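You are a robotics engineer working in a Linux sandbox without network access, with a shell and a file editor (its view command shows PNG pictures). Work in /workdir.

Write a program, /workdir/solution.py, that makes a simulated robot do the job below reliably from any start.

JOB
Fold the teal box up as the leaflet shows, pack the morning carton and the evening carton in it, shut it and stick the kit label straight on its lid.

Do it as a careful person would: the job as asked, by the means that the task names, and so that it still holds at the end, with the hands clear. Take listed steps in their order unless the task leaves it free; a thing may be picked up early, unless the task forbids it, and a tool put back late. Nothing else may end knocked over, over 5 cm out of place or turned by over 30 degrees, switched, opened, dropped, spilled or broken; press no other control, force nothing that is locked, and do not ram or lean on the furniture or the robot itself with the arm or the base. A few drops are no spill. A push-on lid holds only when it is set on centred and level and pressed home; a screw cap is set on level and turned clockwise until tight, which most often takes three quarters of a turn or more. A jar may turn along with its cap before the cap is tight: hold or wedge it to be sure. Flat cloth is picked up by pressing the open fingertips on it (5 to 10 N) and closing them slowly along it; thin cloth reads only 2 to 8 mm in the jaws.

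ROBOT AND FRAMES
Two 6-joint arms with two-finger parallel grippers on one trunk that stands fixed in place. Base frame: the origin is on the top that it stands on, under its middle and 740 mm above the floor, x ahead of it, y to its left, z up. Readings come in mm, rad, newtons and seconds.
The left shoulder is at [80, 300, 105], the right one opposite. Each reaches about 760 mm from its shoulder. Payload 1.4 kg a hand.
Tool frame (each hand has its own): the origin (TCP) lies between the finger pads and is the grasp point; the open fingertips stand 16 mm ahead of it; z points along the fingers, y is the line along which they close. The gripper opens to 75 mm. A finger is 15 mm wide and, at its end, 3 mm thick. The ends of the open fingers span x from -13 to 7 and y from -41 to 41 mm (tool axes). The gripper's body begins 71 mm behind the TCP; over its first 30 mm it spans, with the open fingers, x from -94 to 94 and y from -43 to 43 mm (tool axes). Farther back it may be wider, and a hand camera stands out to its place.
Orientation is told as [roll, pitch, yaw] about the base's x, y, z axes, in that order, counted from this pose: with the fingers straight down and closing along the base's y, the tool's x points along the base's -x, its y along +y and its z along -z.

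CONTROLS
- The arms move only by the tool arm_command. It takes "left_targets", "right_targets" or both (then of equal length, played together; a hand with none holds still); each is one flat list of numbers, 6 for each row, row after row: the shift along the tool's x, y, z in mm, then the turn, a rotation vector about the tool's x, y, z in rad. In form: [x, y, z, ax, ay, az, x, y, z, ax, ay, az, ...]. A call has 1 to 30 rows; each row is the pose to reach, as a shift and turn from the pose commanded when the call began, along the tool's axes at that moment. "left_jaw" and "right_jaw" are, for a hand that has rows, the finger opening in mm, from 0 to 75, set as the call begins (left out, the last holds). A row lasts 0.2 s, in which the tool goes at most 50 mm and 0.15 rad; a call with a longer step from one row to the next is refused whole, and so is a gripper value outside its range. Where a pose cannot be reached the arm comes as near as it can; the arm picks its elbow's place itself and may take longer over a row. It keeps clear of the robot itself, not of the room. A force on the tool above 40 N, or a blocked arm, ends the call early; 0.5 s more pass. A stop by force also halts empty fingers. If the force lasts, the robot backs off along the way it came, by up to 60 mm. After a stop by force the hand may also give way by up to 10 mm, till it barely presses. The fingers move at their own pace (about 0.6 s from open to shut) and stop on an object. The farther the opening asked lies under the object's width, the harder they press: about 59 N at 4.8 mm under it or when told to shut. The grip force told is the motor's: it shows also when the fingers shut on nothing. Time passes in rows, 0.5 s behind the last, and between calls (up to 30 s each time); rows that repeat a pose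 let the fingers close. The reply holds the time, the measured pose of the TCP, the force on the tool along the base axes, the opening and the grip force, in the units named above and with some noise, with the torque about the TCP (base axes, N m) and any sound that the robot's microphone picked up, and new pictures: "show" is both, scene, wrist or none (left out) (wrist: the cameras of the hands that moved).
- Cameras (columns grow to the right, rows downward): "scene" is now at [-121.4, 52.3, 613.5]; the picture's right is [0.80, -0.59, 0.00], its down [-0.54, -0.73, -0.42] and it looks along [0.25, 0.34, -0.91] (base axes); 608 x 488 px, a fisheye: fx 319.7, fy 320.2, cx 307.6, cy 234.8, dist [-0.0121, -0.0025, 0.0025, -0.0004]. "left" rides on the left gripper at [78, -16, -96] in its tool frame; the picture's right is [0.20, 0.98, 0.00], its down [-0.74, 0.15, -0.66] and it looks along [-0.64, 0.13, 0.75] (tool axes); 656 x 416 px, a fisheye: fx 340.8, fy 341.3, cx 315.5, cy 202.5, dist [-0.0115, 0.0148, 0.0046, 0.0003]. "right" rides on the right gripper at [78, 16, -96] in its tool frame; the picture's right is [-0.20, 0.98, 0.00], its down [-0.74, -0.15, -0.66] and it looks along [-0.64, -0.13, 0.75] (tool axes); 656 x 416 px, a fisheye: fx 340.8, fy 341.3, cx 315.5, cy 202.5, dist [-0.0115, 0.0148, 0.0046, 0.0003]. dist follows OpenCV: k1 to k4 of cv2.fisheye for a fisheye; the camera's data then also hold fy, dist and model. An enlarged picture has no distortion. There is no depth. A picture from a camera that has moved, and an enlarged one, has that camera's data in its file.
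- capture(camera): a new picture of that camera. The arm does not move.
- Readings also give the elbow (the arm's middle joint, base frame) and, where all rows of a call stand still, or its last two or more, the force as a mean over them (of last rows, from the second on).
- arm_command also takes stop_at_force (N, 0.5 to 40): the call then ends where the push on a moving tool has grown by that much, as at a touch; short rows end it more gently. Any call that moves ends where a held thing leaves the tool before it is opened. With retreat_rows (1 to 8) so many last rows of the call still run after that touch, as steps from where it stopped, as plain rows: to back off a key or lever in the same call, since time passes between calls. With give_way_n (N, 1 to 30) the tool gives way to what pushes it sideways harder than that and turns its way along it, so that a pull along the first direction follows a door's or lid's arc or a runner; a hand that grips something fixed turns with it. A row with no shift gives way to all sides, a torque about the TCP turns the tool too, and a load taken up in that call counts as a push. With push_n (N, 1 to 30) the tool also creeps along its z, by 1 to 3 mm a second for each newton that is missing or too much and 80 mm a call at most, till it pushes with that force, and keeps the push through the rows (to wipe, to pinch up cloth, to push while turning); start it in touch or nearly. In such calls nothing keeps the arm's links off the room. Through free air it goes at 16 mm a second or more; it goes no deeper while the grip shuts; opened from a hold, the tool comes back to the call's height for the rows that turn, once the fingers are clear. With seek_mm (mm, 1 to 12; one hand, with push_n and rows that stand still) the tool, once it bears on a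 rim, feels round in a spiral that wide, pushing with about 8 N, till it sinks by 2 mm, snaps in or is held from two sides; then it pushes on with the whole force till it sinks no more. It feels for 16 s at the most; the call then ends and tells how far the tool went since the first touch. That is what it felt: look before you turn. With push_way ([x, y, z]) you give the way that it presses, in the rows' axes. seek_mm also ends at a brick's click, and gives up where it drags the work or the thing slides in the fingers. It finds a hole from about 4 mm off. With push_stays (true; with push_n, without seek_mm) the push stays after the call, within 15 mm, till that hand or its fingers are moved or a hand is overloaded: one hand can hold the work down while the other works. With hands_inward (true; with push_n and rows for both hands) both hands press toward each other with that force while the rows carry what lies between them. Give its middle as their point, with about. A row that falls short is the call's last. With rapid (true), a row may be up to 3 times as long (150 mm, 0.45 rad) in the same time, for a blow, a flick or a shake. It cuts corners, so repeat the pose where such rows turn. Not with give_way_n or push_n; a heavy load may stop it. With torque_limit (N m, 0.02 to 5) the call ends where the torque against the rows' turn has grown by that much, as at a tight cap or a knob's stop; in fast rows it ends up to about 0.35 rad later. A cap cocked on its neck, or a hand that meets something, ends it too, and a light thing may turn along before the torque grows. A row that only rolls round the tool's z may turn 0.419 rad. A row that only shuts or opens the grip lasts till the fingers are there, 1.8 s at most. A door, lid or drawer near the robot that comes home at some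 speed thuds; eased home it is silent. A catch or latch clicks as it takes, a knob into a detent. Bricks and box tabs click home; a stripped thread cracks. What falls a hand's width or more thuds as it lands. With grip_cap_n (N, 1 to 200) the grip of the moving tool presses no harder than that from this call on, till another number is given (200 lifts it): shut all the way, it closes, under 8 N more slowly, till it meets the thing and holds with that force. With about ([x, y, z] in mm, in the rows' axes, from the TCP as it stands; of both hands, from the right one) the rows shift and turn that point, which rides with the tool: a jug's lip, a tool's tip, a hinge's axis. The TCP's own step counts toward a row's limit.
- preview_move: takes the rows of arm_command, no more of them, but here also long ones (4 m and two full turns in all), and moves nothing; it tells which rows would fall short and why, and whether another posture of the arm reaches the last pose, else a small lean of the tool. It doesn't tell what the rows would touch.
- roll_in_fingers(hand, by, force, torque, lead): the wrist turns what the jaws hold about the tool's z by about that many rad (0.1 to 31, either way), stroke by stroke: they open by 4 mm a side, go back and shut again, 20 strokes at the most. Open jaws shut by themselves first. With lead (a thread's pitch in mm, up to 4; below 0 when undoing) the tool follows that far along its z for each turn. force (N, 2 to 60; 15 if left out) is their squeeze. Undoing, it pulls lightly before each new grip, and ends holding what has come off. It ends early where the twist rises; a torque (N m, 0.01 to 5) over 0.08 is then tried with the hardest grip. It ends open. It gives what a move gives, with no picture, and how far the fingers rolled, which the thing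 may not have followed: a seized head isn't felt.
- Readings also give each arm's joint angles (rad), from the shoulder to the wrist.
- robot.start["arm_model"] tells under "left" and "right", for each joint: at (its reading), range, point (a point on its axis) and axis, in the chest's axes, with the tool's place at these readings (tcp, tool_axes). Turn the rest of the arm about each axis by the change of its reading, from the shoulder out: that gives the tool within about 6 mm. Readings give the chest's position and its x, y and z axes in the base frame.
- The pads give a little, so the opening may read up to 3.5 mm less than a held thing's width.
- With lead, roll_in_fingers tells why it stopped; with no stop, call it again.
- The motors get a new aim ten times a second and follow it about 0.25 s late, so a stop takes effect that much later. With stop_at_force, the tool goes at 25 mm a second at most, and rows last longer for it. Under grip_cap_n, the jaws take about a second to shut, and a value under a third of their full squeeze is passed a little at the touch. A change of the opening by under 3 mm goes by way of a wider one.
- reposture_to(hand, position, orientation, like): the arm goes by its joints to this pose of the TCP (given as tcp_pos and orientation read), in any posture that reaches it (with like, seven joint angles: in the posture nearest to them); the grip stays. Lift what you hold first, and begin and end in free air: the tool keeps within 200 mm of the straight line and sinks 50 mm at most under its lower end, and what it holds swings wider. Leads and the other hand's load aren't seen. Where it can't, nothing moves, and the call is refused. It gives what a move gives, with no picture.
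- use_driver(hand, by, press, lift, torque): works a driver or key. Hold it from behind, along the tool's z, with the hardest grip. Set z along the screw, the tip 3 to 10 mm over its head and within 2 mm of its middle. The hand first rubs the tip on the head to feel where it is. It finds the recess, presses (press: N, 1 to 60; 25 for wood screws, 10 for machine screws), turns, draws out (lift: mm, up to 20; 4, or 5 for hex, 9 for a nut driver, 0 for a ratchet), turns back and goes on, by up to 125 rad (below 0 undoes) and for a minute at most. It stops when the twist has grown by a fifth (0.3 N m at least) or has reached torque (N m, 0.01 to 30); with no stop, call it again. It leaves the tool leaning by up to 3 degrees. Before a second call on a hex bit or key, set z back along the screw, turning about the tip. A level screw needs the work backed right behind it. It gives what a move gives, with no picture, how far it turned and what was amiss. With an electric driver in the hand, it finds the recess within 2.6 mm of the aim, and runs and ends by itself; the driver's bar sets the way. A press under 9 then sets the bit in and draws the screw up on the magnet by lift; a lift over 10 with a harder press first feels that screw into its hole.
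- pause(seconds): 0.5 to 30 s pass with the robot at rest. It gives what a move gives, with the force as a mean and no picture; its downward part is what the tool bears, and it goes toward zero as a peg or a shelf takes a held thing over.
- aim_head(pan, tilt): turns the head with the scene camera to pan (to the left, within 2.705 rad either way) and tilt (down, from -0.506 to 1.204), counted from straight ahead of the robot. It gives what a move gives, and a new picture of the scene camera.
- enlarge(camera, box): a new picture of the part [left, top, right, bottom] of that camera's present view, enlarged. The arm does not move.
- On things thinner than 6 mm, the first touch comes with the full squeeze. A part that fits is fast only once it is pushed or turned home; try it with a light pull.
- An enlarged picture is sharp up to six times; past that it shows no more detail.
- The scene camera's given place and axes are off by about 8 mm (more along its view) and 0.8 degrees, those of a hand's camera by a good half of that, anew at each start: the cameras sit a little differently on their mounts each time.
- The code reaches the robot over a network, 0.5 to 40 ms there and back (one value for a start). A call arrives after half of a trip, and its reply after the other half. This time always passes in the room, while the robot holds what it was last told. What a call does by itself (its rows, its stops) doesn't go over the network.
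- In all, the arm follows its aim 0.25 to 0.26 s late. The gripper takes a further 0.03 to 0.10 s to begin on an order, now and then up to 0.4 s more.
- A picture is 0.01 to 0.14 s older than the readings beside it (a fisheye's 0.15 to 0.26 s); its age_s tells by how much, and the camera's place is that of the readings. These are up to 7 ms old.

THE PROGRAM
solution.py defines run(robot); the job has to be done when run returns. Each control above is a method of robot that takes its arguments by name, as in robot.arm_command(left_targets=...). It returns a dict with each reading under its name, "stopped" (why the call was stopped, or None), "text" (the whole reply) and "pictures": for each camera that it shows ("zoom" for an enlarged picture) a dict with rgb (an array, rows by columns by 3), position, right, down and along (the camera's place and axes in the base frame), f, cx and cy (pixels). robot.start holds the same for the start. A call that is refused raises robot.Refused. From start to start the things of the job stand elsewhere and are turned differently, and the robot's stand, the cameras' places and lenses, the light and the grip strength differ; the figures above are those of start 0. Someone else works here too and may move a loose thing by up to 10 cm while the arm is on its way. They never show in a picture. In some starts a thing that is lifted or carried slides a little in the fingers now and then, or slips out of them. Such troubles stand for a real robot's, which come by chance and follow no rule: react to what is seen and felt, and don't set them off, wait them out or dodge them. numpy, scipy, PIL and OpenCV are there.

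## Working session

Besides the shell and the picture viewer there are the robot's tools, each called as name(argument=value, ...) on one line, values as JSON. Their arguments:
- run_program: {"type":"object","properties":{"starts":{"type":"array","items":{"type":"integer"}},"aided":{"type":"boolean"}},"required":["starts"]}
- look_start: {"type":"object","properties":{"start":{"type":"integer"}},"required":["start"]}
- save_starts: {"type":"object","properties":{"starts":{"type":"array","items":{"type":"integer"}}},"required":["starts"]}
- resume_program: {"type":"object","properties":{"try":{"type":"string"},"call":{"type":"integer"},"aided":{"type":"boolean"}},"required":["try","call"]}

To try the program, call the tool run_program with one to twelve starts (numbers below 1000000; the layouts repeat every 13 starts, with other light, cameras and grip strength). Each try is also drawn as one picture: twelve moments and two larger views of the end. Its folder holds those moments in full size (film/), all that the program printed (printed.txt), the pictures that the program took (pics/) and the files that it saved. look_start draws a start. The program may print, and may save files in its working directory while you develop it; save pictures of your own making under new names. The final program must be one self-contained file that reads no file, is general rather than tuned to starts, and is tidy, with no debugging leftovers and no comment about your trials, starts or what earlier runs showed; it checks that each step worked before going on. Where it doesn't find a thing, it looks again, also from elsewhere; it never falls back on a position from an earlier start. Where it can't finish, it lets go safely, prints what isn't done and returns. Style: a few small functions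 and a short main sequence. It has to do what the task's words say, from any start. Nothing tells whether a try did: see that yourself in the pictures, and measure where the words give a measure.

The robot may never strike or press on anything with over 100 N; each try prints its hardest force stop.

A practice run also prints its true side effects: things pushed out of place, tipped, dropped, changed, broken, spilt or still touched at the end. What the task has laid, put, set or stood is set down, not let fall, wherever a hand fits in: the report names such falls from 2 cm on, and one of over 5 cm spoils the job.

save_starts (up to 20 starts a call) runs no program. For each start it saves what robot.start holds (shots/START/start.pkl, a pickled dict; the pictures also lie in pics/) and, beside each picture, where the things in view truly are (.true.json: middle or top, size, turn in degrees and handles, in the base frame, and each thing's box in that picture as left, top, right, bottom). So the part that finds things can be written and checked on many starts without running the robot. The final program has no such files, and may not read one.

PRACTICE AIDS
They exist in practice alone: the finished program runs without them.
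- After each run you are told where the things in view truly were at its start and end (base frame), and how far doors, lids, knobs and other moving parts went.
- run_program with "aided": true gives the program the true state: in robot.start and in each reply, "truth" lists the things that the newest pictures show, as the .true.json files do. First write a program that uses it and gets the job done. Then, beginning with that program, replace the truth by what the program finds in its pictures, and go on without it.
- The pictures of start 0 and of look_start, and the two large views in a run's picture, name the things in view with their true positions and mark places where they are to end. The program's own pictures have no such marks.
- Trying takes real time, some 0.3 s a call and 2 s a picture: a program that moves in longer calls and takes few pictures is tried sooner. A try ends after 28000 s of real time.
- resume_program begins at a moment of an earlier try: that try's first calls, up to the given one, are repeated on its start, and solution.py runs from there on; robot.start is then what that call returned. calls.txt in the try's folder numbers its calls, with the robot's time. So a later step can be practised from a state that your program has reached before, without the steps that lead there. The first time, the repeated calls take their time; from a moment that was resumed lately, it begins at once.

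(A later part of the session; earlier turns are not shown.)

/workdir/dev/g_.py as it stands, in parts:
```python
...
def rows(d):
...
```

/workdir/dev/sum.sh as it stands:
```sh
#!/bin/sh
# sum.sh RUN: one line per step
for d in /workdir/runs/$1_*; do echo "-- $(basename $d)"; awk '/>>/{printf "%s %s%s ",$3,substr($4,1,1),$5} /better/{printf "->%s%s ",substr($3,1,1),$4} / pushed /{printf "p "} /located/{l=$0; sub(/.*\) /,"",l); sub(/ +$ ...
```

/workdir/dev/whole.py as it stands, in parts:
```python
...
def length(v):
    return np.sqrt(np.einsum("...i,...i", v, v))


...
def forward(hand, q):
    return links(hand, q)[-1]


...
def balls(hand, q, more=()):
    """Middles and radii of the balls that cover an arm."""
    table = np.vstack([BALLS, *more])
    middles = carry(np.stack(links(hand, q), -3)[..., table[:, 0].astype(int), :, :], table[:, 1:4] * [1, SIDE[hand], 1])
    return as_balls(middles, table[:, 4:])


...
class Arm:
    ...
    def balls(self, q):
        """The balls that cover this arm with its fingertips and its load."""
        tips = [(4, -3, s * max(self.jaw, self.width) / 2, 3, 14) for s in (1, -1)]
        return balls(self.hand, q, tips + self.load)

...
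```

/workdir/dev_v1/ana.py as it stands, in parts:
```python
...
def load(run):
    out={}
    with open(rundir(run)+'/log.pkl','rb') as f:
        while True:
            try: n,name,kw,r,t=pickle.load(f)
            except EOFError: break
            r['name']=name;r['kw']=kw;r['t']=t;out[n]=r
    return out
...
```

```bash
cd /workdir/dev; cat pack.py lid.py label.py; cat lab.py; cat fake.py
```

```text
from side import *

# ---- The cartons ----


def approach(rig, name, plan):
    """Brings a hand before a thing as planned, and follows the thing until the hand's camera finds it where it should be."""
    for _ in range(5):
        thing = rig.things.pop(name) if name in rig.things else search(rig, [name])[name]
        arm, jaw, before, *details = plan(thing)
        rig.things[name] = thing
        arm.other.park()
        arm.travel(thing @ before, jaw=jaw)
        seen = recognise(view := arm.look(), name, rig.things.pop(name), 130)
        rig.note(f"hand sees {name} {view.score:.2f} {None if seen is None else place_of(inverse(thing) @ seen) * [1, 1, 57.3]}")  # dev
        if seen is not None:
            rig.things[name] = seen
            if length(place_of(inverse(thing) @ seen) * [1, 1, 60]) < 14:
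                return arm, *details
    raise Trouble(f"the hand's camera does not find the {name}")


def carton_grasp(rig, carton, height):
    """The arm that has most room for a carton, its grasp in the carton's frame and its pose when it puts it in the box."""
    options, card = [], as_balls(rig.card())
    flip, skew, tilt = grid((0, np.pi), (-0.25, 0, 0.25), (-0.12, 0, 0.12))

    def room(arm, poses):
        poses = np.stack([poses, shift(z=90 - poses[:, 2, 3]) @ poses])
        return np.minimum(arm.room(poses, OPEN), gap(balls(arm.hand, joints(arm.hand, poses))[..., 1:5, :], card) + 8).min(0).clip(max=25)

    for arm, lean, along in itertools.product(rig.arms.values(), np.arange(-0.3, 0.65, 0.15), (-15, 0, 15)):
        grasp = shift(along) @ turn("y", lean) @ aim([0, 0, 16], -Z, X)
        takes = shift(z=-12) @ turn("z", flip + skew) @ turn("x", tilt) @ grasp
        puts = shift(0, 5, height + 5) @ turn("z", np.array([0, np.pi])) @ grasp
        # The closing fingers set a carton straight that they meet a little askew.
        a, take = best(zip(room(arm, carton @ takes) - 25 * (abs(skew) + abs(tilt)), takes))
        b, put = best(zip(room(arm, rig.box @ puts), puts))
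        options.append((min(a, b) - 5 * abs(lean - 0.2) - 0.2 * abs(along), arm, OPEN, shift(z=50) @ take, take, put))
    rig.note(f"grasp {best(options)[0]:.0f} {best(options)[1].hand}")  # dev
    return best(options)[1:]


def bring_to_box(arm, station):
    """Brings a hand to a station in the box's frame, and follows the box if it is then found elsewhere."""
    for _ in range(3):
        before = arm.rig.box
        arm.travel(before @ station)
        locate(arm.rig)
        if length(place_of(inverse(before) @ arm.rig.box)) < 12:
            return
    raise Trouble("the box does not stay in its place")


def pack(rig, name, height):
    arm, take, put = approach(rig, name, lambda carton: carton_grasp(rig, carton, height))
    take, above = rig.things.pop(name) @ take, shift(z=100 - put[2, 3]) @ put
    before = shift(y=-45) @ above
    arm.move(shift(z=45) @ take, shift(z=15) @ take, take, step=10)
    arm.pinch(40, 39, 49)
    arm.load = [(4, x, 0, 8, 30) for x in (-25, 25)]
    arm.rise(55)
    bring_to_box(arm, before)
    rig.check(39 < arm.width < 49, f"the {name} carton has slipped out")
    arm.move(*rig.box @ [above, shift(z=10) @ put, put], (rig.box @ put, -2 * Z), step=10)
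    rig.note("put", arm)  # dev
    arm.load = []
    arm.move(arm.goal, jaw=54, rest=3)
    arm.leave(*rig.box @ [above, before])


def is_packed(rig, name, height):
    seen = recognise(look_at(rig, rig.card()), name, rig.box @ shift(0, 5, height + TOPS[name]), 45)
    return seen is not None and (np.abs(carry(inverse(rig.box) @ seen, outline(name))[:, :2]) < [82, 55]).all()
from pack import *

# ---- The lid ----


def fold_wing(arm):
    take_hold(arm.other, on_side)
    lid = panel_frames(arm.rig.folds)["lid"]

    def at(angle, shifted=0, force=0):
        way = lid[:3, :3] @ ray(X, Z, angle + 90)
        where = carry(lid, (76.6, 151, 1.5) + 38 * ray(X, Z, angle)) - 6 * way
        return arm.at(where + shifted, (52, np.interp(angle, [0, 70], [16, 35]), np.interp(angle, [70, 130], [0, 80])), TIP, force * way)

    fold_flap(arm, arm.hand + " wing", at, 2.1, 158)


def fold_tuck(arm):
    """Bends the tuck flap so far alone that it stays springy enough to hold the lid shut; a lid that leans is bent back."""
    def at(lid, tuck, back=0):
        flap = panel_frames({**folds, "lid": lid, "tuck": tuck})["tuck"] @ shift(0, 210, 1.5) @ turn("x", -np.pi / 2)
        return arm.at((55, 0, 28), (55, 0, 90), (0.5, 0, 16 + back), box=arm.rig.box @ flap)

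    take_hold(arm.other, on_side)
    folds = arm.rig.folds
    start = folds.get("lid", 0), folds.get("tuck", 0)
    bent, end = (-0.2 * start[0], 100), (0.2 * start[0], 59)
    arm.travel(at(*start, 50), jaw=50)
    arm.move(at(*start), step=14)
    arm.pinch(30, 1, 6)
    arm.move(*[at(*angles) for angles in np.linspace(start, bent, 21)])
    arm.rig.note("turned", arm)  # dev
    arm.rig.call("pause", seconds=7)
    arm.move(*[at(*angles) for angles in np.linspace(bent, end, 9)])
    folds["lid"], folds["tuck"] = end
    arm.will_leave((at(*end, 50), 14))


def on_lid(arm, x, y, above=0, force=0, stance=(35, 10, 0)):
    return arm.at((x, y, LID_TOP + 1.5 + above), stance, TIP, -force * Z)


def hold_rim(arm):
    def at(above, force=0):
        return arm.at((85.5, -12, 62 + above), (45, 10, 0), (3, -2, 16), -force * Z)

    arm.rig.park()
    locate(arm.rig)
    arm.travel(at(30), jaw=1)
    arm.move(at(8), at(0), at(0, 13), step=6)
    arm.will_leave((at(30), 1))


def draw_lid(arm):
    """A fingertip on the tuck flap first creases the lid, then bends the flap under and draws it in behind the front wall."""
    def at(state, shifted=0):
        back, lid, tuck, spot, force, pull = state
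        flap = panel_frames({"back": back, "lid": lid, "tuck": tuck})["tuck"]
        return arm.at(carry(flap, (0, 210 + spot, 0)) + shifted, (35, 30, 90), (5.8, -2.5, 16), flap[:3, :3] @ (0, pull, force))

    hold_rim(arm.other)
    back, lid, tuck = (arm.rig.folds.get(name, 0) for name in ("back", "lid", "tuck"))
    start, begun, creased = (back, lid, tuck, 16, 0.4, 0), (90, lid + 6, 70, 16, 1.8, 0.6), (90, 70, 70, 16, 1.6, 0.5)
    eased, bent, drawn = (88, 40, 56, 29, 0, 0), (90, 46, 110, 29, 3, 0), (90, 71, 110, 29, 3, 0.7)
    arm.travel(at(start, 25 * Z)[0], jaw=1)
    arm.move(at(start), at(begun), step=7)
    follow(arm, at, np.linspace(begun, creased, 16), 4, 10)
    arm.rig.call("pause", seconds=7)
    arm.leave(*[at(state) for state in np.linspace(creased, (86, 33, 52, 16, 0, 0), 8)], at((86, 35, 52, 29, 0, 0)))
    arm.rig.note("eased", arm)  # dev
    follow(arm, at, np.r_[np.linspace(eased, bent, 12), np.linspace(bent, drawn, 12)], 4, 6)
    arm.rig.call("pause", seconds=4)
    arm.rig.folds.update(back=90, lid=70, tuck=100)
    arm.leave(at((90, 71, 97, 29, 0, 0)), at((90, 71, 97, 29, 0, 0), (0, -22, 10)), step=5)
    arm.rig.note("drawn", arm)  # dev


def shut_lid(arm):
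    def at(angle, above=0, force=0):
        _, y, z = (0, 51.5, 1.5 + above) + 84 * ray(Z, -Y, angle)
        return on_lid(arm, 10, y, z, force)

    rig = arm.rig
    if rig.folds.get("lid", 0) < 60:
        draw_lid(arm)
        arm.park()
        locate(rig, ["lid", "tuck"])
    start = rig.folds["back"] + rig.folds["lid"] - 90
    rig.check(start > 58, "the tuck flap has not gone in")
    arm.travel(at(start, 30), jaw=1)
    arm.move(at(start, 8), *[at(angle, 0, 2) for angle in np.linspace(start, 90, 7)], at(90, 0, 9), step=8)
    rig.call("pause", seconds=8)
    rig.note("pressed", arm)  # dev
    arm.leave(at(90), at(90, 35))
    rig.folds.update(lid=90, tuck=90)
from lid import *

# ---- The label ----

FINGER_EDGE = np.array([(6, 2, 16), (-5, 2, 16), (-17, 4, 3), (-30, 7, -11), (-50, 15, -32), (6, 7, -11), (6, 15, -32)])
LABEL_PLACE = shift(20, 0, LID_TOP)
# The ways to lay the label: its turn on the lid and the hand's tilt.
FLIPS, TILTS = grid((0, np.pi), np.radians((35, 43, 51, 60)))


def label_spot(azimuth):
    """Where the fingertips pinch the label, with y along the fingers."""
    return shift(np.clip(20 * azimuth, -15, 15), -28 - 5 * abs(np.sin(azimuth))) @ turn("z", azimuth)


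def pinching(tilt, camera, jaw=0):
    """The hand's pose about its lower fingertip, with its camera to the right (1) or to the left (-1)."""
    return turn("x", tilt) @ aim([0, 0, 16], -Z, camera * X) @ shift(y=-camera * jaw / 2)


def scoop(azimuth, tilt, camera):
    """Poses by which the lower finger gets under the label's overhang and lifts it, and the pose that pinches it."""
    low = -2 - 15 / np.tan(tilt)
    return np.array([label_spot(azimuth) @ shift(0, y, z) @ pinching(tilt, camera, jaw)
                     for y, z, jaw in ((-28, 30, 50), (-28, low, 50), (0, low, 50), (0, 1, 50), (0, 1, 14), (0, 1, 0))])


def laying(target, spot, tilt, camera, share=0):
    """The hand's pose with the label's far edge at its place; at share 1 the label is straight, at 0 it lies flat."""
    reach, slope = carry(inverse(spot), outline("label"))[:, 1].max(), share * (np.pi / 2 - tilt)
    return target @ spot @ shift(0, reach * (1 - np.cos(slope)), reach * np.sin(slope) + 3.5) @ pinching(tilt, camera)


def label_presser(arm):
    """A function that gives stations on the label, with the hand turned so that it has most room beside the other one."""
    def at(stance, x, y, above=0, force=0):
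        return on_lid(arm, x + arm.side * LABEL_PLACE[0, 3], y, above + 2, force, stance)

    def room(stance):
        poses = np.array([at(stance, *where)[0] for where in ((12, 0), (12, 0, 30), (24, 37), (24, -37))])
        return min(*arm.room(poses), *hands_gap(arm, poses[:2], arm.other.goal), 18) - abs(stance[0] - 30) / 10 - abs(stance[2]) / 50

    stance = max(itertools.product((15, 30, 45), (-12, 12), (-45, 0, 45, 90, 135)), key=room)
    arm.rig.note(f"presser {room(stance):.0f} {stance}")  # dev
    return partial(at, stance)


def feeder_gap(spheres):
    beyond = np.abs(spheres[..., :3] - (0, 38, -50)) - (60, 61, 50)
    return (length(np.maximum(beyond, 0)) + np.minimum(beyond.max(-1), 0) - spheres[..., 3]).min(-1)


def hands_gap(arm, own, other):
    return gap(*(balls(hand, joints(hand, T))[..., 1:13, :] for hand, T in ((arm.hand, own), (arm.other.hand, other))))


def laying_merits(arm, spot, camera, places):
    """How good each way to lay the label is, with the box at each of the places."""
    targets = places[..., None, :, :] @ LABEL_PLACE @ turn("z", FLIPS)
    low, high = laying(targets, spot, TILTS, camera), shift(z=25) @ laying(targets, spot, TILTS, camera, 1)
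    presser = places[..., None, :, :] @ inverse(arm.rig.box) @ on_lid(arm.other, 12 - arm.side * LABEL_PLACE[0, 3], 0)[0]
    room = np.min([arm.room(low), arm.room(high), np.minimum(hands_gap(arm, low, presser), arm.other.room(presser)) + 10], 0)
    return np.minimum(room, 15) + 20 * (TILTS - 1)


def list_scoops(rig, label):
    """The ways to take the label from its feeder, the best first: merit, poses, arm, spot and the camera's side."""
    options, tilts = [], np.radians(np.arange(30, 76, 5))
    for arm, azimuth, camera in itertools.product(rig.arms.values(), np.radians(np.arange(-90, 91, 10)), (1, -1)):
        poses = scoop(azimuth, tilts, camera)
        own = balls(arm.hand, joints(arm.hand, label @ poses))[..., 1:, :]
        room = np.minimum(arm.room(label @ poses), feeder_gap(as_balls(carry(inverse(label), own[..., :3]), own[..., 3:]))).min(0)
        finger = as_balls(carry(poses[2][:, None], (FINGER_EDGE + 25 * Y) * [1, camera, 1]))
        merits = 2 * np.minimum(room, 6) + 4 * np.minimum(feeder_gap(finger), 2) + 20 * tilts
        options.append((*best(zip(merits, poses.swapaxes(0, 1))), arm, label_spot(azimuth), camera))
    return sorted(options, key=lambda option: -option[0])


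def suits_label(rig):
    """A function that tells how good places of the box are for sticking the label on."""
    scoops = list_scoops(rig, rig.things["label"])[:6]
    return lambda places: np.max([merit - scoops[0][0] + laying_merits(*held, places).max(-1) for merit, _, *held in scoops], 0)


def label_grasp(rig, label):
    merit, poses, arm, *held = best((merit + laying_merits(*held, rig.box).max(), poses, *held) for merit, poses, *held in list_scoops(rig, label))
    rig.note(f"grasp {merit:.0f} {laying_merits(arm, *held, rig.box).max():.0f} {arm.hand} {place_of(held[0]) * [1, 1, 57.3]} {np.degrees(np.arccos(-poses[0, 2, 2])):.0f}")  # dev
    return arm, 50, poses[0], poses, *held


def take_label(rig):
    arm, poses, spot, camera = approach(rig, "label", lambda label: label_grasp(rig, label))
    label = rig.things["label"]
    arm.move(*label @ poses[:4], step=6)
    rig.note("scooped", arm)  # dev
    arm.move(label @ poses[4], jaw=14, step=7, rest=1)
    arm.move(label @ poses[5], jaw=0, rest=3)
    arm.leave(label @ shift(0, 22, 65) @ poses[5], step=4)
    arm.load = [(4, x, 0, 50, 35) for x in (-20, 20)]
    return arm, spot, camera


def find_label(rig, guess):
    seen = recognise(view := look_at(rig, carry(guess, outline("label")), 25), "label", guess, 25, range(-40, 41, 8))
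    rig.note(f"label {view.score:.2f} {None if seen is None else place_of(inverse(guess) @ seen) * [1, 1, 57.3]}")  # dev
    rig.check(seen is not None, "the label is lost")
    return seen


def lay_label(arm, spot, camera):
    """Lays the label down from its far edge on; the other hand pins it while the fingers draw out."""
    rig, presser = arm.rig, arm.other
    _, target, tilt = best(zip(laying_merits(arm, spot, camera, rig.box), LABEL_PLACE @ turn("z", FLIPS), TILTS))
    bring_to_box(arm, shift(z=25) @ laying(target, spot, tilt, camera, 1))
    target = rig.box @ target
    fingers = arm.pose @ inverse(pinching(np.pi / 2, camera))
    spot = inverse(find_label(rig, fingers @ inverse(spot))) @ fingers
    arm.move(*[shift(z=z) @ laying(target, spot, tilt, camera, 1) for z in (20, 8)], step=6)
    arm.move(*[laying(target, spot, tilt, camera, share) for share in np.linspace(1, 0, 9)], step=4)
    on_label = label_presser(presser)
    presser.travel(on_label(12, 0, 30), jaw=1)
    presser.move(on_label(12, 0, 6), on_label(12, 0), on_label(12, 0, 0, 7), step=6)
    rig.note("pinned", arm, presser)  # dev
    out = [target @ spot @ shift(0, y, z) @ pinching(tilt, camera, 12) for y, z in ((0, 4.5), (-35, 5.5), (-45, 32))]
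    arm.load = []
    arm.move(out[0], jaw=12, rest=2)
    arm.leave(*out[1:], step=3)
    return target


def smooth_label(arm):
    on_label = label_presser(arm)
    arm.travel(on_label(14, 0, 30), jaw=1)
    for x in (12, 24):
        arm.leave(on_label(x, 0, 5), *[on_label(x, y, 0, 4) for y in (0, 37, -37)], on_label(x, -37, 5), step=10)
    arm.rise(30)
"""development helpers"""
import pickle, os, re, glob, time, json, numpy as np
import whole
from whole import *
from rig0 import Rec
np.set_printoptions(precision=1,suppress=True,linewidth=200)
LONG={'front wall':'front','back wall':'back','tuck flap':'tuck','outer wall':'outer','wall top':'top','inner wall':'inner','lid wing':'wing'}
def pname(n):
    n=n.replace('teal box ','')
    for a,b in LONG.items(): n=n.replace(a,b)
    return n
def short(n): return n if n in ('lid','tuck') else n[0].upper() if ' ' not in n else n[0]+''.join(w[0] for w in n.split()[1:]).upper()
def angles(r): return {pname(t['name']):t['now'] for t in r.get('truth',[]) if 'now' in t and t['name'].startswith('teal')}
def thing(r,name='teal box'): return ([t for t in r.get('truth',[]) if t['name']==name]+[None])[0]
def tplace(t): return place(*t['centre'][:2],np.radians(t['yaw']))
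def fl(F): return ' '.join(f'{short(k)}{v:.0f}' for k,v in sorted(F.items()) if abs(v)>1.5 and not(abs(v-89.5)<2.2 and k[-3:] in('ear','ter','ner','top')))
def tline(r):
    b=thing(r)
    return (f"box{[int(v) for v in b['centre']]}{b['yaw']:.0f}/{b['tilt']} ".replace(', ',',') if b else '')+fl(angles(r))
def fmt(v): return '('+' '.join(f'{x:.1f}' for x in v)+')'
NO=lambda:int(re.search(r'start(\d+)',os.getcwd()).group(1))
def truths(no):
    T={t['name']:t for t in json.load(open(f'/workdir/shots/{no%13}/pics/000_scene.true.json'))['things']}
    lab=tplace(T['kit label']) if 'kit label' in T else place(185,-477,-np.pi/2)
    return tplace(T['teal box']),{'label':lab@shift(z=75),**{n:tplace(T[n+' carton'])@shift(z=17) for n in ('morning','evening')}}
class Stop(Exception): pass
class Lab(Rig):
    fake=False;upto='';troubles=0;most=2;limit=9e9
    def __init__(s,robot):
        super().__init__(robot if s.fake else Rec(robot)); s.out=open('out.txt','w');s.stage=0;s.true={};s.gauge=SAME;s.t0=time.time();Lab.one=s
        if s.fake: robot.rig=s
        if robot.start['clock']>0.5:
            d=pickle.load(open(min(glob.glob(f'/workdir/dev/saves/{NO()}_*.pkl'),key=lambda f:abs(float(f.split('_')[-1][:-4])-robot.start['clock'])),'rb'));s.robot.n=d.pop('n')
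            for h,a in d.pop('arms').items(): a['load']=a['load'] or [];s.arms[h].__dict__.update(a);s.arms[h].hear(robot.start)
            s.__dict__.update(d);s.skipping=True;s.troubles=0
    def skip(s,stage,args):
        name=stage.__name__+''.join('_'+a for a in args if isinstance(a,str))
        if getattr(s,'skipping',0) and name!=s.stage: return True
        s.skipping=False;s.stage=name;s.save(name)
        if s.upto and name.startswith(s.upto): raise Stop
    def failed(s):
        import traceback,sys;e=sys.exc_info()[1];print('TROUBLE',str(e)[:230],[t.name for t in traceback.extract_tb(e.__traceback__)[2:] if t.name not in('perform','fold','check','play','take_up')],file=s.out,flush=True);s.note('then',*s.arms.values());s.troubles+=1
        if s.fake: print('TROUBLE',e)
        if s.troubles>s.most:
            if not s.fake: s.robot.capture(camera='scene');look_at(s,s.card())
            raise Stop
    def note(rig,tag,*arms,point=TIP,box=False):
        o=''
        if rig.fake: rig.robot.report(tag)
        for a in arms:
            I=inverse(rig.box);w=a.where(point)
            o+=f'{a.hand[0]}:{fmt(w)} e{fmt(w-a.where(point,a.goal))} F{fmt(a.mirror*(I[:3,:3]@a.felt))} w{a.width:.1f} '
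        if box:
            B,F,q,P=rig.fitted;T=rig.robot.angles;o+=f'q{q:.2f} B{fmt(place_of(B)*[1,1,57.3])} '
            if rig.robot.box: o+=f'err{fmt(place_of(inverse(rig.gauge@tplace(rig.robot.box))@B)*[1,1,57.3])} '
            o+=' '.join(f'{short(k)}{F[k]:.0f}'+(f'/{T[k]:.0f}' if k in T else '') for k in P)
        print(f'[{rig.robot.n}]',tag,o,tline(rig.state) if arms else '',*rig.robot.__dict__.pop('heard',[]),file=rig.out,flush=True)
    def save(s,name):
        if s.fake or s.robot.n in (0,getattr(s,'saved',0)) and name==getattr(s,'savedname',name): return
        if s.gauge is SAME and s.robot.box and s.borders is not None: s.gauge=s.box@inverse(tplace(s.robot.box));print('gauge',fmt(place_of(s.gauge)*[1,1,57.3]),file=s.out)
        s.call('pause',seconds=.5);s.saved,s.savedname=s.robot.n,name
        d={k:v for k,v in s.__dict__.items() if k not in ('robot','state','arms','out','t0')};d['n']=s.robot.n
        d['scene']=View(s.scene.lens,s.scene_error)
        d['arms']={h:{k:v for k,v in a.__dict__.items() if k!='rig'} for h,a in s.arms.items()}
        pickle.dump(d,open(f'{s.state["clock"]:.1f}.save','wb'));print(f'=== call {s.robot.n} t={s.state["clock"]:.0f} real={time.time()-s.t0:.0f} {name}',file=s.out,flush=True)
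        if time.time()-s.t0>s.limit: raise Stop
def run(robot,upto='',most=2,limit=9e9):
    whole.Rig=Lab;Lab.upto,Lab.most,Lab.limit=upto,most,limit
    try: whole.run(robot);print('END',file=Lab.one.out,flush=True)
    except Stop: pass
    except Exception:
        import traceback;traceback.print_exc(file=Lab.one.out);Lab.one.out.flush()
        if Lab.fake: raise
def zoom(arm,point,half=45):
    v=View(pickle.load(open(f'/workdir/shots/{NO()%13}/start.pkl','rb'))['pictures'][arm.hand]);u=v.pixels(arm.mirror[[1,0,2]]*point,mount(arm.hand)@from_row(arm.errors[16:]))
    arm.rig.robot.enlarge(camera=arm.hand,box=np.r_[u-half,u+half].astype(int).tolist())
def trial(f):
    def run(robot,*a):
        rig=Lab(robot)
        try: f(rig)
        except Exception:
            import traceback;traceback.print_exc(file=rig.out);rig.out.flush()
    return run
"""kinematic stand-in for the robot: python3 fake.py MOD STARTS [FROM] ; reports limits, steps and near misses per note()"""
import sys,os,pickle,importlib,numpy as np
from geo import *
import whole,lab
os.environ['FAKE']='1'
FIX=[('table',np.eye(4),blk((-300,900),(-900,900),(-50,0))),('pole',np.eye(4),cyl((10,0,30),(-160,0,600),22)),('polefoot',np.eye(4),cyl((0,0,0),(0,0,40),50))]+[(n,shift(60,y),cyl((0,0,0),(0,0,100),42)) for n,y in (('footL',300),('footR',-300))]
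SHAPE={'label':blk((-60,60),(-19,99),(-75,0)),'morning':blk((-46,46),(-22,22),(-17,0)),'evening':blk((-46,46),(-22,22),(-17,0))}
D=Dist(FIX+[(n,np.eye(4),v) for n,v in SHAPE.items()])
BOX=int(os.environ.get('BOX',0));DRAW=os.environ.get('DRAW','').split(',');IMS=[]
class Refused(Exception): pass
class Fake:
    Refused=Refused
    def __init__(s,no):
        s.start=pickle.load(open(f'/workdir/shots/{no%13}/start.pkl','rb'));s.st=dict(s.start);s.T={h:rpy_pose(s.st[h+'_tcp_pos'],s.st[h+'_orientation']) for h in SIDE};s.n=0;s.t=0;s.bad={};s.no=no
    def flag(s,k,v): s.bad[k]=min(v,s.bad.get(k,99))
    def pieces(s): return [arm_pieces(h,joints(h,s.T[h]),s.st[h+'_gripper_width']) for h in SIDE]
    def report(s,tag):
        if s.bad: print(f'{s.no} [{s.n}] {tag}:',', '.join(f'{k} {v:.2g}' for k,v in sorted(s.bad.items(),key=lambda x:x[1])[:7]))
        s.bad={}
        if any(d and tag.startswith(d) for d in DRAW):
            B=s.rig.box;ps=s.true()[0]+s.true()[1]+box_pieces(B,s.rig.folds)+s.things()+FIX[1:]
            for e in ((60,-330,420),(0,420,330)):
                im=draw(ps,eye(carry(B,e),carry(B,[0,0,60])),f=520)[0];cv2.putText(im,tag,(4,14),0,.5,(200,0,0));IMS.append(im)
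    def things(s): return [(n,T,SHAPE[n]) for n,T in s.rig.things.items() if n in SHAPE]
    def true(s,Q=None): return [arm_pieces(h,joints(h,(Q or {}).get(h,a.goal)),s.st[h+'_gripper_width']) for h,a in s.rig.arms.items()]
    def set(s,h,T):
        s.T[h]=T;s.st=dict(s.st);T=forward(h,s.rig.arms[h].wanted);s.st[h+'_tcp_pos']=T[:3,3];s.st[h+'_orientation']=pose_rpy(T)
    def reposture_to(s,hand,position,orientation):
        s.n+=1;s.t+=1.3;s.set(hand,rpy_pose(position,orientation));return s.st
    def watch(s,paths):
        for i in range(0,max(map(len,paths.values())),1+FAST):
            Q={a.hand:p[min(i,len(p)-1)][0] for a,p in paths.items()};P=s.true(Q)
            for d,a,b in D.near(*P,5)[:1]: s.flag('ARMS '+a[:3]+'/'+b[:3],d)
            for h,p in zip(SIDE,P):
                if h not in Q: continue
                q=s.rig.arms[h].joints(Q[h]);m=np.minimum(q-LOW,HIGH-q)
                if m.min()<.02: s.flag(f"LIMIT {h} J{1+m.argmin()}",m.min())
                for d,a,b in D.near(p[3:],FIX+s.things()+p[:1],4):
                    if not (b=='table' and a[1]=='f' and a[3] in '01'): s.flag(a[:4]+'/'+b,d)
                if BOX:
                    for d,a,b in D.near(p[3:],box_pieces(s.rig.box,s.rig.folds),2):
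                        if not (a[1]=='f' and a[3]=='0' and BOX==1): s.flag(a[:3]+'/'+b,d)
    def arm_command(s,**k):
        s.n+=1;n=max(len(k.get(h+'_targets',[])) for h in SIDE)//6
        for h in SIDE:
            if h+'_jaw' in k: s.st[h+'_gripper_width']=k[h+'_jaw']
            if h+'_targets' in k:
                P=[s.T[h]@from_row(r) for r in np.reshape(k[h+'_targets'],(-1,6))]
                for a,b in zip([s.T[h]]+P,P):
                    r=to_row(inverse(a)@b)
                    if np.linalg.norm(r[:3])>50 or np.linalg.norm(r[3:])>.15: s.flag('STEP '+h,-np.linalg.norm(r[3:]))
                s.set(h,P[-1])
        s.t+=.2*n+.5;return s.st
    def pause(s,seconds): s.n+=1;s.t+=seconds;return s.st
    def aim_head(s,**k): s.n+=1;return s.st
    def capture(s,**k): s.n+=1;return s.st
    def enlarge(s,**k): s.n+=1;return dict(s.st,pictures={'zoom':s.start['pictures']['scene']})
FAST=1
EDGE=[350,305,320,320,405,315,405,300,315,322,367,405,320]
def setup(rig,no):
    rig.box,rig.things=lab.truths(no);rig.borders=0*whole.LANES+EDGE[no]
    if no in (4,6,11):
        L=whole.LANES;c,x,k={4:(-7,406,-.05),6:(-100,410,-.035),11:(-292,360,.23)}[no];rig.borders=np.where(abs(L-c)>208,616,x+k*(L-c));rig.walls=[(x+135,y,140,265,.45) for x,y in zip(rig.borders[::4],L[::4]) if x<480]
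if __name__=='__main__':
    W=whole;lab.Lab.fake=True;play=W.Rig.play;check=W.Rig.check
    def played(r,paths,*a,**k): play(r,paths,*a,**k);r.robot.watch(paths)
    lab.Lab.play=played;lab.Lab.check=lambda r,g,c:check(r,g or any(w in c for w in('grasp missed','click','slipped','blocked')),c)
    V=type('V',(),{'score':1});W.get_bearings.__code__=(lambda rig:survey(rig)).__code__
    W.survey=lambda rig:(setup(rig,rig.robot.no),rig.park());W.locate=lambda *a:None;W.Arm.look=lambda a:V;W.look_at=lambda *a:V;W.recognise=lambda v,n,g,*a:g
    if not os.environ.get('LAY'):
        def lay(rig,steps): merit=W.all_of(*(W.any_of(*(W.judge(rig,h,st,35) for h in SIDE)) for st in steps));s,rig.box=W.best_place(rig,lambda P:merit(P)-30*(1-P[...,0,1]),rig.box if rig.box[0,1]>.6 else place(np.median(rig.borders)-110,rig.box[1,3]/2,-np.pi/2));rig.note(f'goal {s:.0f} {place_of(rig.box)*[1,1,57.3]}')
        W.lay_out=lay
    for no in (range(13) if sys.argv[1]=='all' else map(int,sys.argv[1].split(','))):
        os.makedirs(f'/tmp/fake_start{no}',exist_ok=True);os.chdir(f'/tmp/fake_start{no}')
        f=Fake(no);lab.run(f,*sys.argv[2:3],most=0)
        f.report('end');print(no,'calls',f.n,'time',round(f.t),'box',place_of(f.rig.box))
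    if IMS:
        from mont import mont;mont(IMS,4,400)
```

```bash
cd /workdir/dev; cat g_.py; python3 g_.py 2>&1 | cut -c1-200 | head -30; sh sum.sh 074 | awk '/^-- /{p=($2~/start(4|11)$/)} p' | cut -c1-700
```

```text
from ana import *
from lab import *
import glob,re,os
# all commanded rows of all runs: (hand, q, refused)
def rows(d):
    L={}
    with open(d+'/log.pkl','rb') as f:
        while True:
            try: n,name,kw,r,t=pickle.load(f)
            except EOFError: break
            r['name']=name;r['kw']=kw;r.pop('pictures',0);L[n]=r
    T={};out=[];prev=None
    for n in sorted(L):
        r=L[n];k=r['kw']
        if r['name']=='reposture_to': T[k['hand']]=rpy_pose(k['position'],k['orientation'])
        if r['name']=='arm_command':
          t=r['text']
          for h in SIDE:
            if h+'_targets' in k and T.get(h) is not None:
                P=np.array([T[h]@from_row(x) for x in np.reshape(k[h+'_targets'],(-1,6))]);T[h]=P[-1];Q=joints(h,P)
                m=re.search(h+r" hand out of reach.*?\(row (\d+): the arm would meet the robot's body",t)
                if m: i=int(m[1])-1;out+=[(h,q,0,d[-14:],n,r[h+'_gripper_width']) for q in Q[:i]]+[(h,Q[i],1,d[-14:],n,r[h+'_gripper_width'])]
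                elif 'out of reach' not in t and not r['stopped']: out+=[(h,q,0,d[-14:],n,r[h+'_gripper_width']) for q in Q]
          if r['stopped'] or 'out of reach' in t: T={}
    return out
C=pickle.load(open('/tmp/rows.pkl','rb')) if os.path.exists('/tmp/rows.pkl') else {}
for d in sorted(glob.glob('/workdir/runs/0[6-9]*')+glob.glob('/workdir/runs/1*')):
    if d not in C and os.path.exists(d+'/log.pkl'): C[d]=rows(d)
pickle.dump(C,open('/tmp/rows.pkl','wb'))
A=[x for v in C.values() for x in v];print(len(A))
np.set_printoptions(precision=2)
for h,q,bad,d,n,w in A:
    if bad:
        b=balls(h,q);D=length(b[:14,None,:3]-BODY[:,:3])-b[:14,None,3]-BODY[:,3];D[10:,:4]=99;c=b[4,:3]-[60,300*SIDE[h],0]
        print(d,n,h[0],q,'tcp',forward(h,q)[:3,3].round(),'up',gap(b[:10],b[14:19]).round(),'body',D.min().round(),*np.unravel_index(D.argmin(),D.shape),'cam',c.round(),length(c[:2]).round())
33102
uns/066_start5 119 r [ 1.73  0.51  1.49  0.68  1.59 -0.57] tcp [ 11. 170.  58.] up 214.0 body 18.0 12 12 cam [ -1. 359. 119.] 359.0
uns/066_start7 110 l [ 1.45 -0.12  2.26  1.37  1.36 -1.06] tcp [ 77. 183.  66.] up 38.0 body 50.0 0 0 cam [100. -90. 170.] 135.0
uns/068_start1 108 r [0.86 0.05 2.5  1.   1.09 0.2 ] tcp [  57. -174.   16.] up 18.0 body 20.0 9 3 cam [ -4.  91. 147.] 91.0
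uns/068_start5 135 r [ 1.6   0.36  1.79  0.39  1.44 -1.12] tcp [ 66. 175.  56.] up 197.0 body 47.0 0 1 cam [ 89. 381. 108.] 391.0
uns/074_start1 101 r [ 0.95 -0.11  2.62  0.94  1.1   0.77] tcp [  30. -166.   16.] up 17.0 body 12.0 9 3 cam [-45. 134. 151.] 141.0
ns/074_start11 235 r [ 1.02 -0.75  2.79  0.2   1.63  0.  ] tcp [198. -94.  60.] up 37.0 body 24.0 4 3 cam [ 50. 103.  60.] 115.0
ns/074_start12 203 l [ 1.14 -0.66  2.59  0.67  1.46 -0.43] tcp [144. 118.  59.] up -3.0 body 8.0 4 0 cam [ 62. -56. 105.] 83.0
uns/074_start4 251 r [ 1.04 -0.59  2.59  0.58  1.4  -0.29] tcp [ 154. -107.   53.] up 2.0 body 11.0 4 2 cam [54. 71. 96.] 89.0
uns/074_start5 215 r [ 1.52  0.44  1.71  0.47  1.2  -1.52] tcp [ 66. 193.  49.] up 202.0 body 31.0 0 1 cam [117. 435. 100.] 451.0
uns/074_start7 444 l [-0.52 -0.43  2.77  0.57  0.4   0.07] tcp [237. 223.  75.] up -3.0 body 0.0 4 0 cam [ 52. -44. 116.] 68.0
-- 074_start11
@86; p @92; lift_lid l15 
TROUBLE the finger slips off the card's edge ['lift_lid']
p @116; lift_lid l10 B12/12 @129; bend_back r10 B50/48 @145; p p bend_front r11 B42/43 F54/54 @171; raise_back r-11 ->l14 B79/79 F57/58 @197; @198; fold_front_ear r4 ->r15 B74/74 rFE92/89 @226; fold_back_ear r-70 ->r14 
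TROUBLE a pose was out of reach ['fold_back_ear', 'fold_ear', 'fold_flap', 'leave', 'move']
[236] while letting go: a pose was out of reach   <236:right hand out of reach, approached as far as the arm can: row 4 (row 4: the arm would meet the robot's body; >
[237] while letting go: it found no way there; nothing moved  
[238] while letting go: it found no way there; nothing moved  
[239] while letting go: it found no way there; nothing moved  
B70/70 rFE91/89 rBE88/107 @241; fold_front_ear l-7 ->l14 
TROUBLE stopped in row 2 (left hand): the force on the tool passed its limit at 40 N (the readings are from after the stop); the commanded pose is now the measured one ['
[249] poor fit 0.00  
TROUBLE the box does not look as it should []
[252] poor fit 0.07  
TROUBLE the box does not look as it should []
-- 074_start4
@86; p @92; lift_lid l15 B9/10 @109; bend_back l12 B45/44  <118:the right forearm leant on something, up to 4 N> <119:the right forearm leant on something, up to 4 N> @125; p p p p bend_front l-18 
TROUBLE the box does not stay on its back ['bend_front', 'tip_over']
bend_back r15 B51/50 @167; p p p p p bend_front l-27 
TROUBLE the box does not stay on its back ['bend_front', 'tip_over']
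p bend_front l11 
TROUBLE the box does not stay on its back ['bend_front', 'tip_over']
p p p p bend_front l9 B41/42 F54/54 @243; raise_back r-13 ->l13 
TROUBLE a pose was out of reach ['move_box', 'slide', 'move']
[252] while letting go: a pose was out of reach   <252:right hand out of reach, approached as far as the arm can: row 5 (row 5: the arm would meet the robot's body; >
raise_back l-0 ->l14 B79/78 F57/57 @283; @284; fold_front_ear r14 B75/75 rFE91/89 @301; fold_back_ear r15 B70/69 rBE100/82 @311; @312; fold_front_ear l15 B70/69 lFE90/88 @331; fold_back_ear l-26 ->l14 B72/70 lBE83/83 @343; raise_side l5 ->l14 B72/71 lO48/46 @355; close_first_side l-5 ->l15 
TROUBLE the left hand is blocked ['close_first_side', 'roll_over', 'move']
```

```bash
cd /workdir/dev; sed -n 1,32p see.py; ls *.py | tr '\n' ' '; grep -n "def true_pose" -A22 cal.py
```

```text
from box import *

# ---- Pictures ----

TEAL, YELLOW, PURPLE, WHITE = range(4)


def patch(left, right, low, high):
    return [(left, low), (right, low), (right, high), (left, high)]


# What the things look like from above: coloured polygons, of which the later ones cover the earlier.
PATTERNS = {
    "blank": [(TEAL, corners) for *_, corners in PANELS.values()],
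    "morning": [(YELLOW, patch(-46, 46, -22.5, 22.5)), (WHITE, patch(-43, 43, -2, 19.5))],
    "evening": [(PURPLE, patch(-46, 46, -22.5, 22.5)), (WHITE, patch(-43, 43, -2, 19.5))],
    "label": [(WHITE, patch(-30, 30, -42.5, 42.5)), (YELLOW, patch(-30, 30, 29, 42.5))],
}
TIP_MARKS = np.array([[5.7, 38.3, 15.0], [5.7, -38.3, 15.0]])


class View:
    """A picture with its lens and its camera's pose, and the balls that may stand in the way."""

    def __init__(self, picture, error=SAME, screens=np.zeros((0, 4))):
        self.lens, self.rgb, self.screens = picture, picture["rgb"], screens
        axes = np.transpose([picture["right"], picture["down"], picture["along"]])
        self.pose = frame(Rotation.from_matrix(axes).as_matrix(), picture["position"]) @ error
        self.red, self.green, self.blue = cv2.split(cv2.GaussianBlur(self.rgb.astype(np.float32), (0, 0), 0.7))
        self.teal = np.minimum(self.green, self.blue + 10) - self.red

    @cached_property
ana.py box.py build.py cal.py calls.py e_.py ed.py fake.py final.py find.py fold.py g2_.py g_.py geo.py h_.py i_.py j_.py k_.py kin.py lab.py label.py lay.py lid.py main.py meet.py mont.py pack.py path.py plan.py q1.py q2.py rig.py rig0.py scan.py see.py show.py side.py t_.py tf.py v1.py v2.py v3.py v4.py whole.py why.py 34:def true_pose(hand, errors, q, exerted=0):
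35-    return foot_error(hand, errors) @ forward(hand, q + joint_errors(hand, errors, q, exerted))
36-
37-
38-def true_joints(hand, errors, T):
39-    """The joint readings with which the tool truly is at T."""
40-    bent = joints(hand, inverse(foot_error(hand, errors)) @ T)
41-    return bent - joint_errors(hand, errors, bent - errors[:6])
42-
43-
44-def fit_errors(sights, tips, blank):
45-    """Errors of both arms and the blank's place that explain what the hands saw, and what is left unexplained.
46-
47-    For each hand, sights lists (joints, camera pose in the blank's frame, weights) and tips is (view, fingertip pixels).
48-    """
49-    n, stacks = len(ERROR_MEAN), {hand: [np.array(column) for column in zip(*sights[hand])] for hand in SIDE}
50-
51-    def unpack(v):
52-        errors = {hand: ERROR_MEAN + ERROR_SPREAD * v[i * n:(i + 1) * n] for i, hand in enumerate(SIDE)}
53-        return errors, blank @ place(*v[2 * n:] * [30, 30, 0.1])
54-
55-    def misses(v):
56-        (errors, B), parts = unpack(v), [v]
```

```bash
cd /workdir/dev; cat > g3_.py <<'E'
from lab import *
A=[x for v in pickle.load(open('/tmp/rows.pkl','rb')).values() for x in v]
np.set_printoptions(precision=0)
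def G(h,q,w):
    b=balls(h,q,[(4,0,s*w/2,12,6) for s in (1,-1)])[[*range(10),19,20]]
    p=b[:,:3].copy();p[:,1]=abs(p[:,1])
    be=np.abs(p-(60,300,0))-(36,100,67)
    return length(np.maximum(be,0))+np.minimum(be.max(-1),0)-b[:,3]
ok=np.array([G(h,q,w) for h,q,bad,d,n,w in A if not bad and forward(h,q)[0,3]<260])
print(len(ok));print(np.sort(ok,0)[[0,1,2,5,10,30]])
for h,q,bad,d,n,w in A:
    if bad: print(d,n,G(h,q,w),round(w))
E
python3 g3_.py; cat tf.py | head -40
```

```text
13877
[[ -2.  43.  74.  52. -12.  17.  30.  15. -12. -16.  -1.  -1.]
 [  1.  43.  75.  52.  -8.  17.  31.  15.  -7. -10.   2.   3.]
 [  2.  43.  76.  52.  -5.  20.  33.  15.  -7.  -7.   3.   3.]
 [  5.  46.  77.  56.  -4.  26.  34.  18.   1.  -4.   5.   5.]
 [ 10.  55.  80.  67.  -2.  33.  36.  23.   3.   3.   9.   9.]
 [ 21.  65.  88.  80.   4.  44.  42.  34.  13.  14.  23.  22.]]
uns/066_start5 119 [ 19. 139. 156. 194. 133.  89.  91.  77.  66.  49.  22.  22.] 0
uns/066_start7 110 [ 19. 143. 169. 199. 103.  94.  80.  97.  52.  57.   7.   7.] 0
uns/068_start1 108 [  9.  80. 126. 133.  62.  39.  74.  57.  22.  -6.  21.  21.] 0
uns/068_start5 135 [ 14. 139. 149. 194. 119.  87.  72.  67.  63.  48.  13.  13.] 0
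uns/074_start1 101 [  9.  58. 100. 112.  73.  14.  49.  18.  27. -22.  28.  29.] 0
ns/074_start11 235 [112. 101. 166. 138.  -4.  91. 142. 149.  74.  85. 151. 151.] 0
ns/074_start12 203 [ 71. 124. 179. 174.  28.  92. 118. 134.  49.  74. 109.  86.] 50
uns/074_start4 251 [ 85. 123. 182. 170.  16.  97. 131. 143.  59.  79. 110. 109.] 3
uns/074_start5 215 [ -1. 123. 132. 177.  91.  74.  67.  60.  44.  32.  -5.  -5.] 0
uns/074_start7 444 [117.  82. 138. 125.  34.  93. 159. 143.  98.  80. 141. 141.] 0
"""fake-run wrapper: TF='mod:f1,f2' FOLDS='{...}' python3 fake.py tf 10"""
from fold import *
from lab import *
import importlib
def run(robot,upto=None):
    m,fs=os.environ['TF'].split(':');m=importlib.import_module(m)
    def start(rig):
        survey(rig);rig.box=place(*eval(os.environ.get('AT','(253,0,-90)'))*np.array([1,1,np.pi/180]));rig.folds=eval(os.environ.get('FOLDS','{}'))
        if os.environ.get('GRIP'): grip_front(rig.arms[os.environ['GRIP']])
    staged(robot,[('start',start)]+[(f,getattr(m,f)) for f in fs.split(',')])
```

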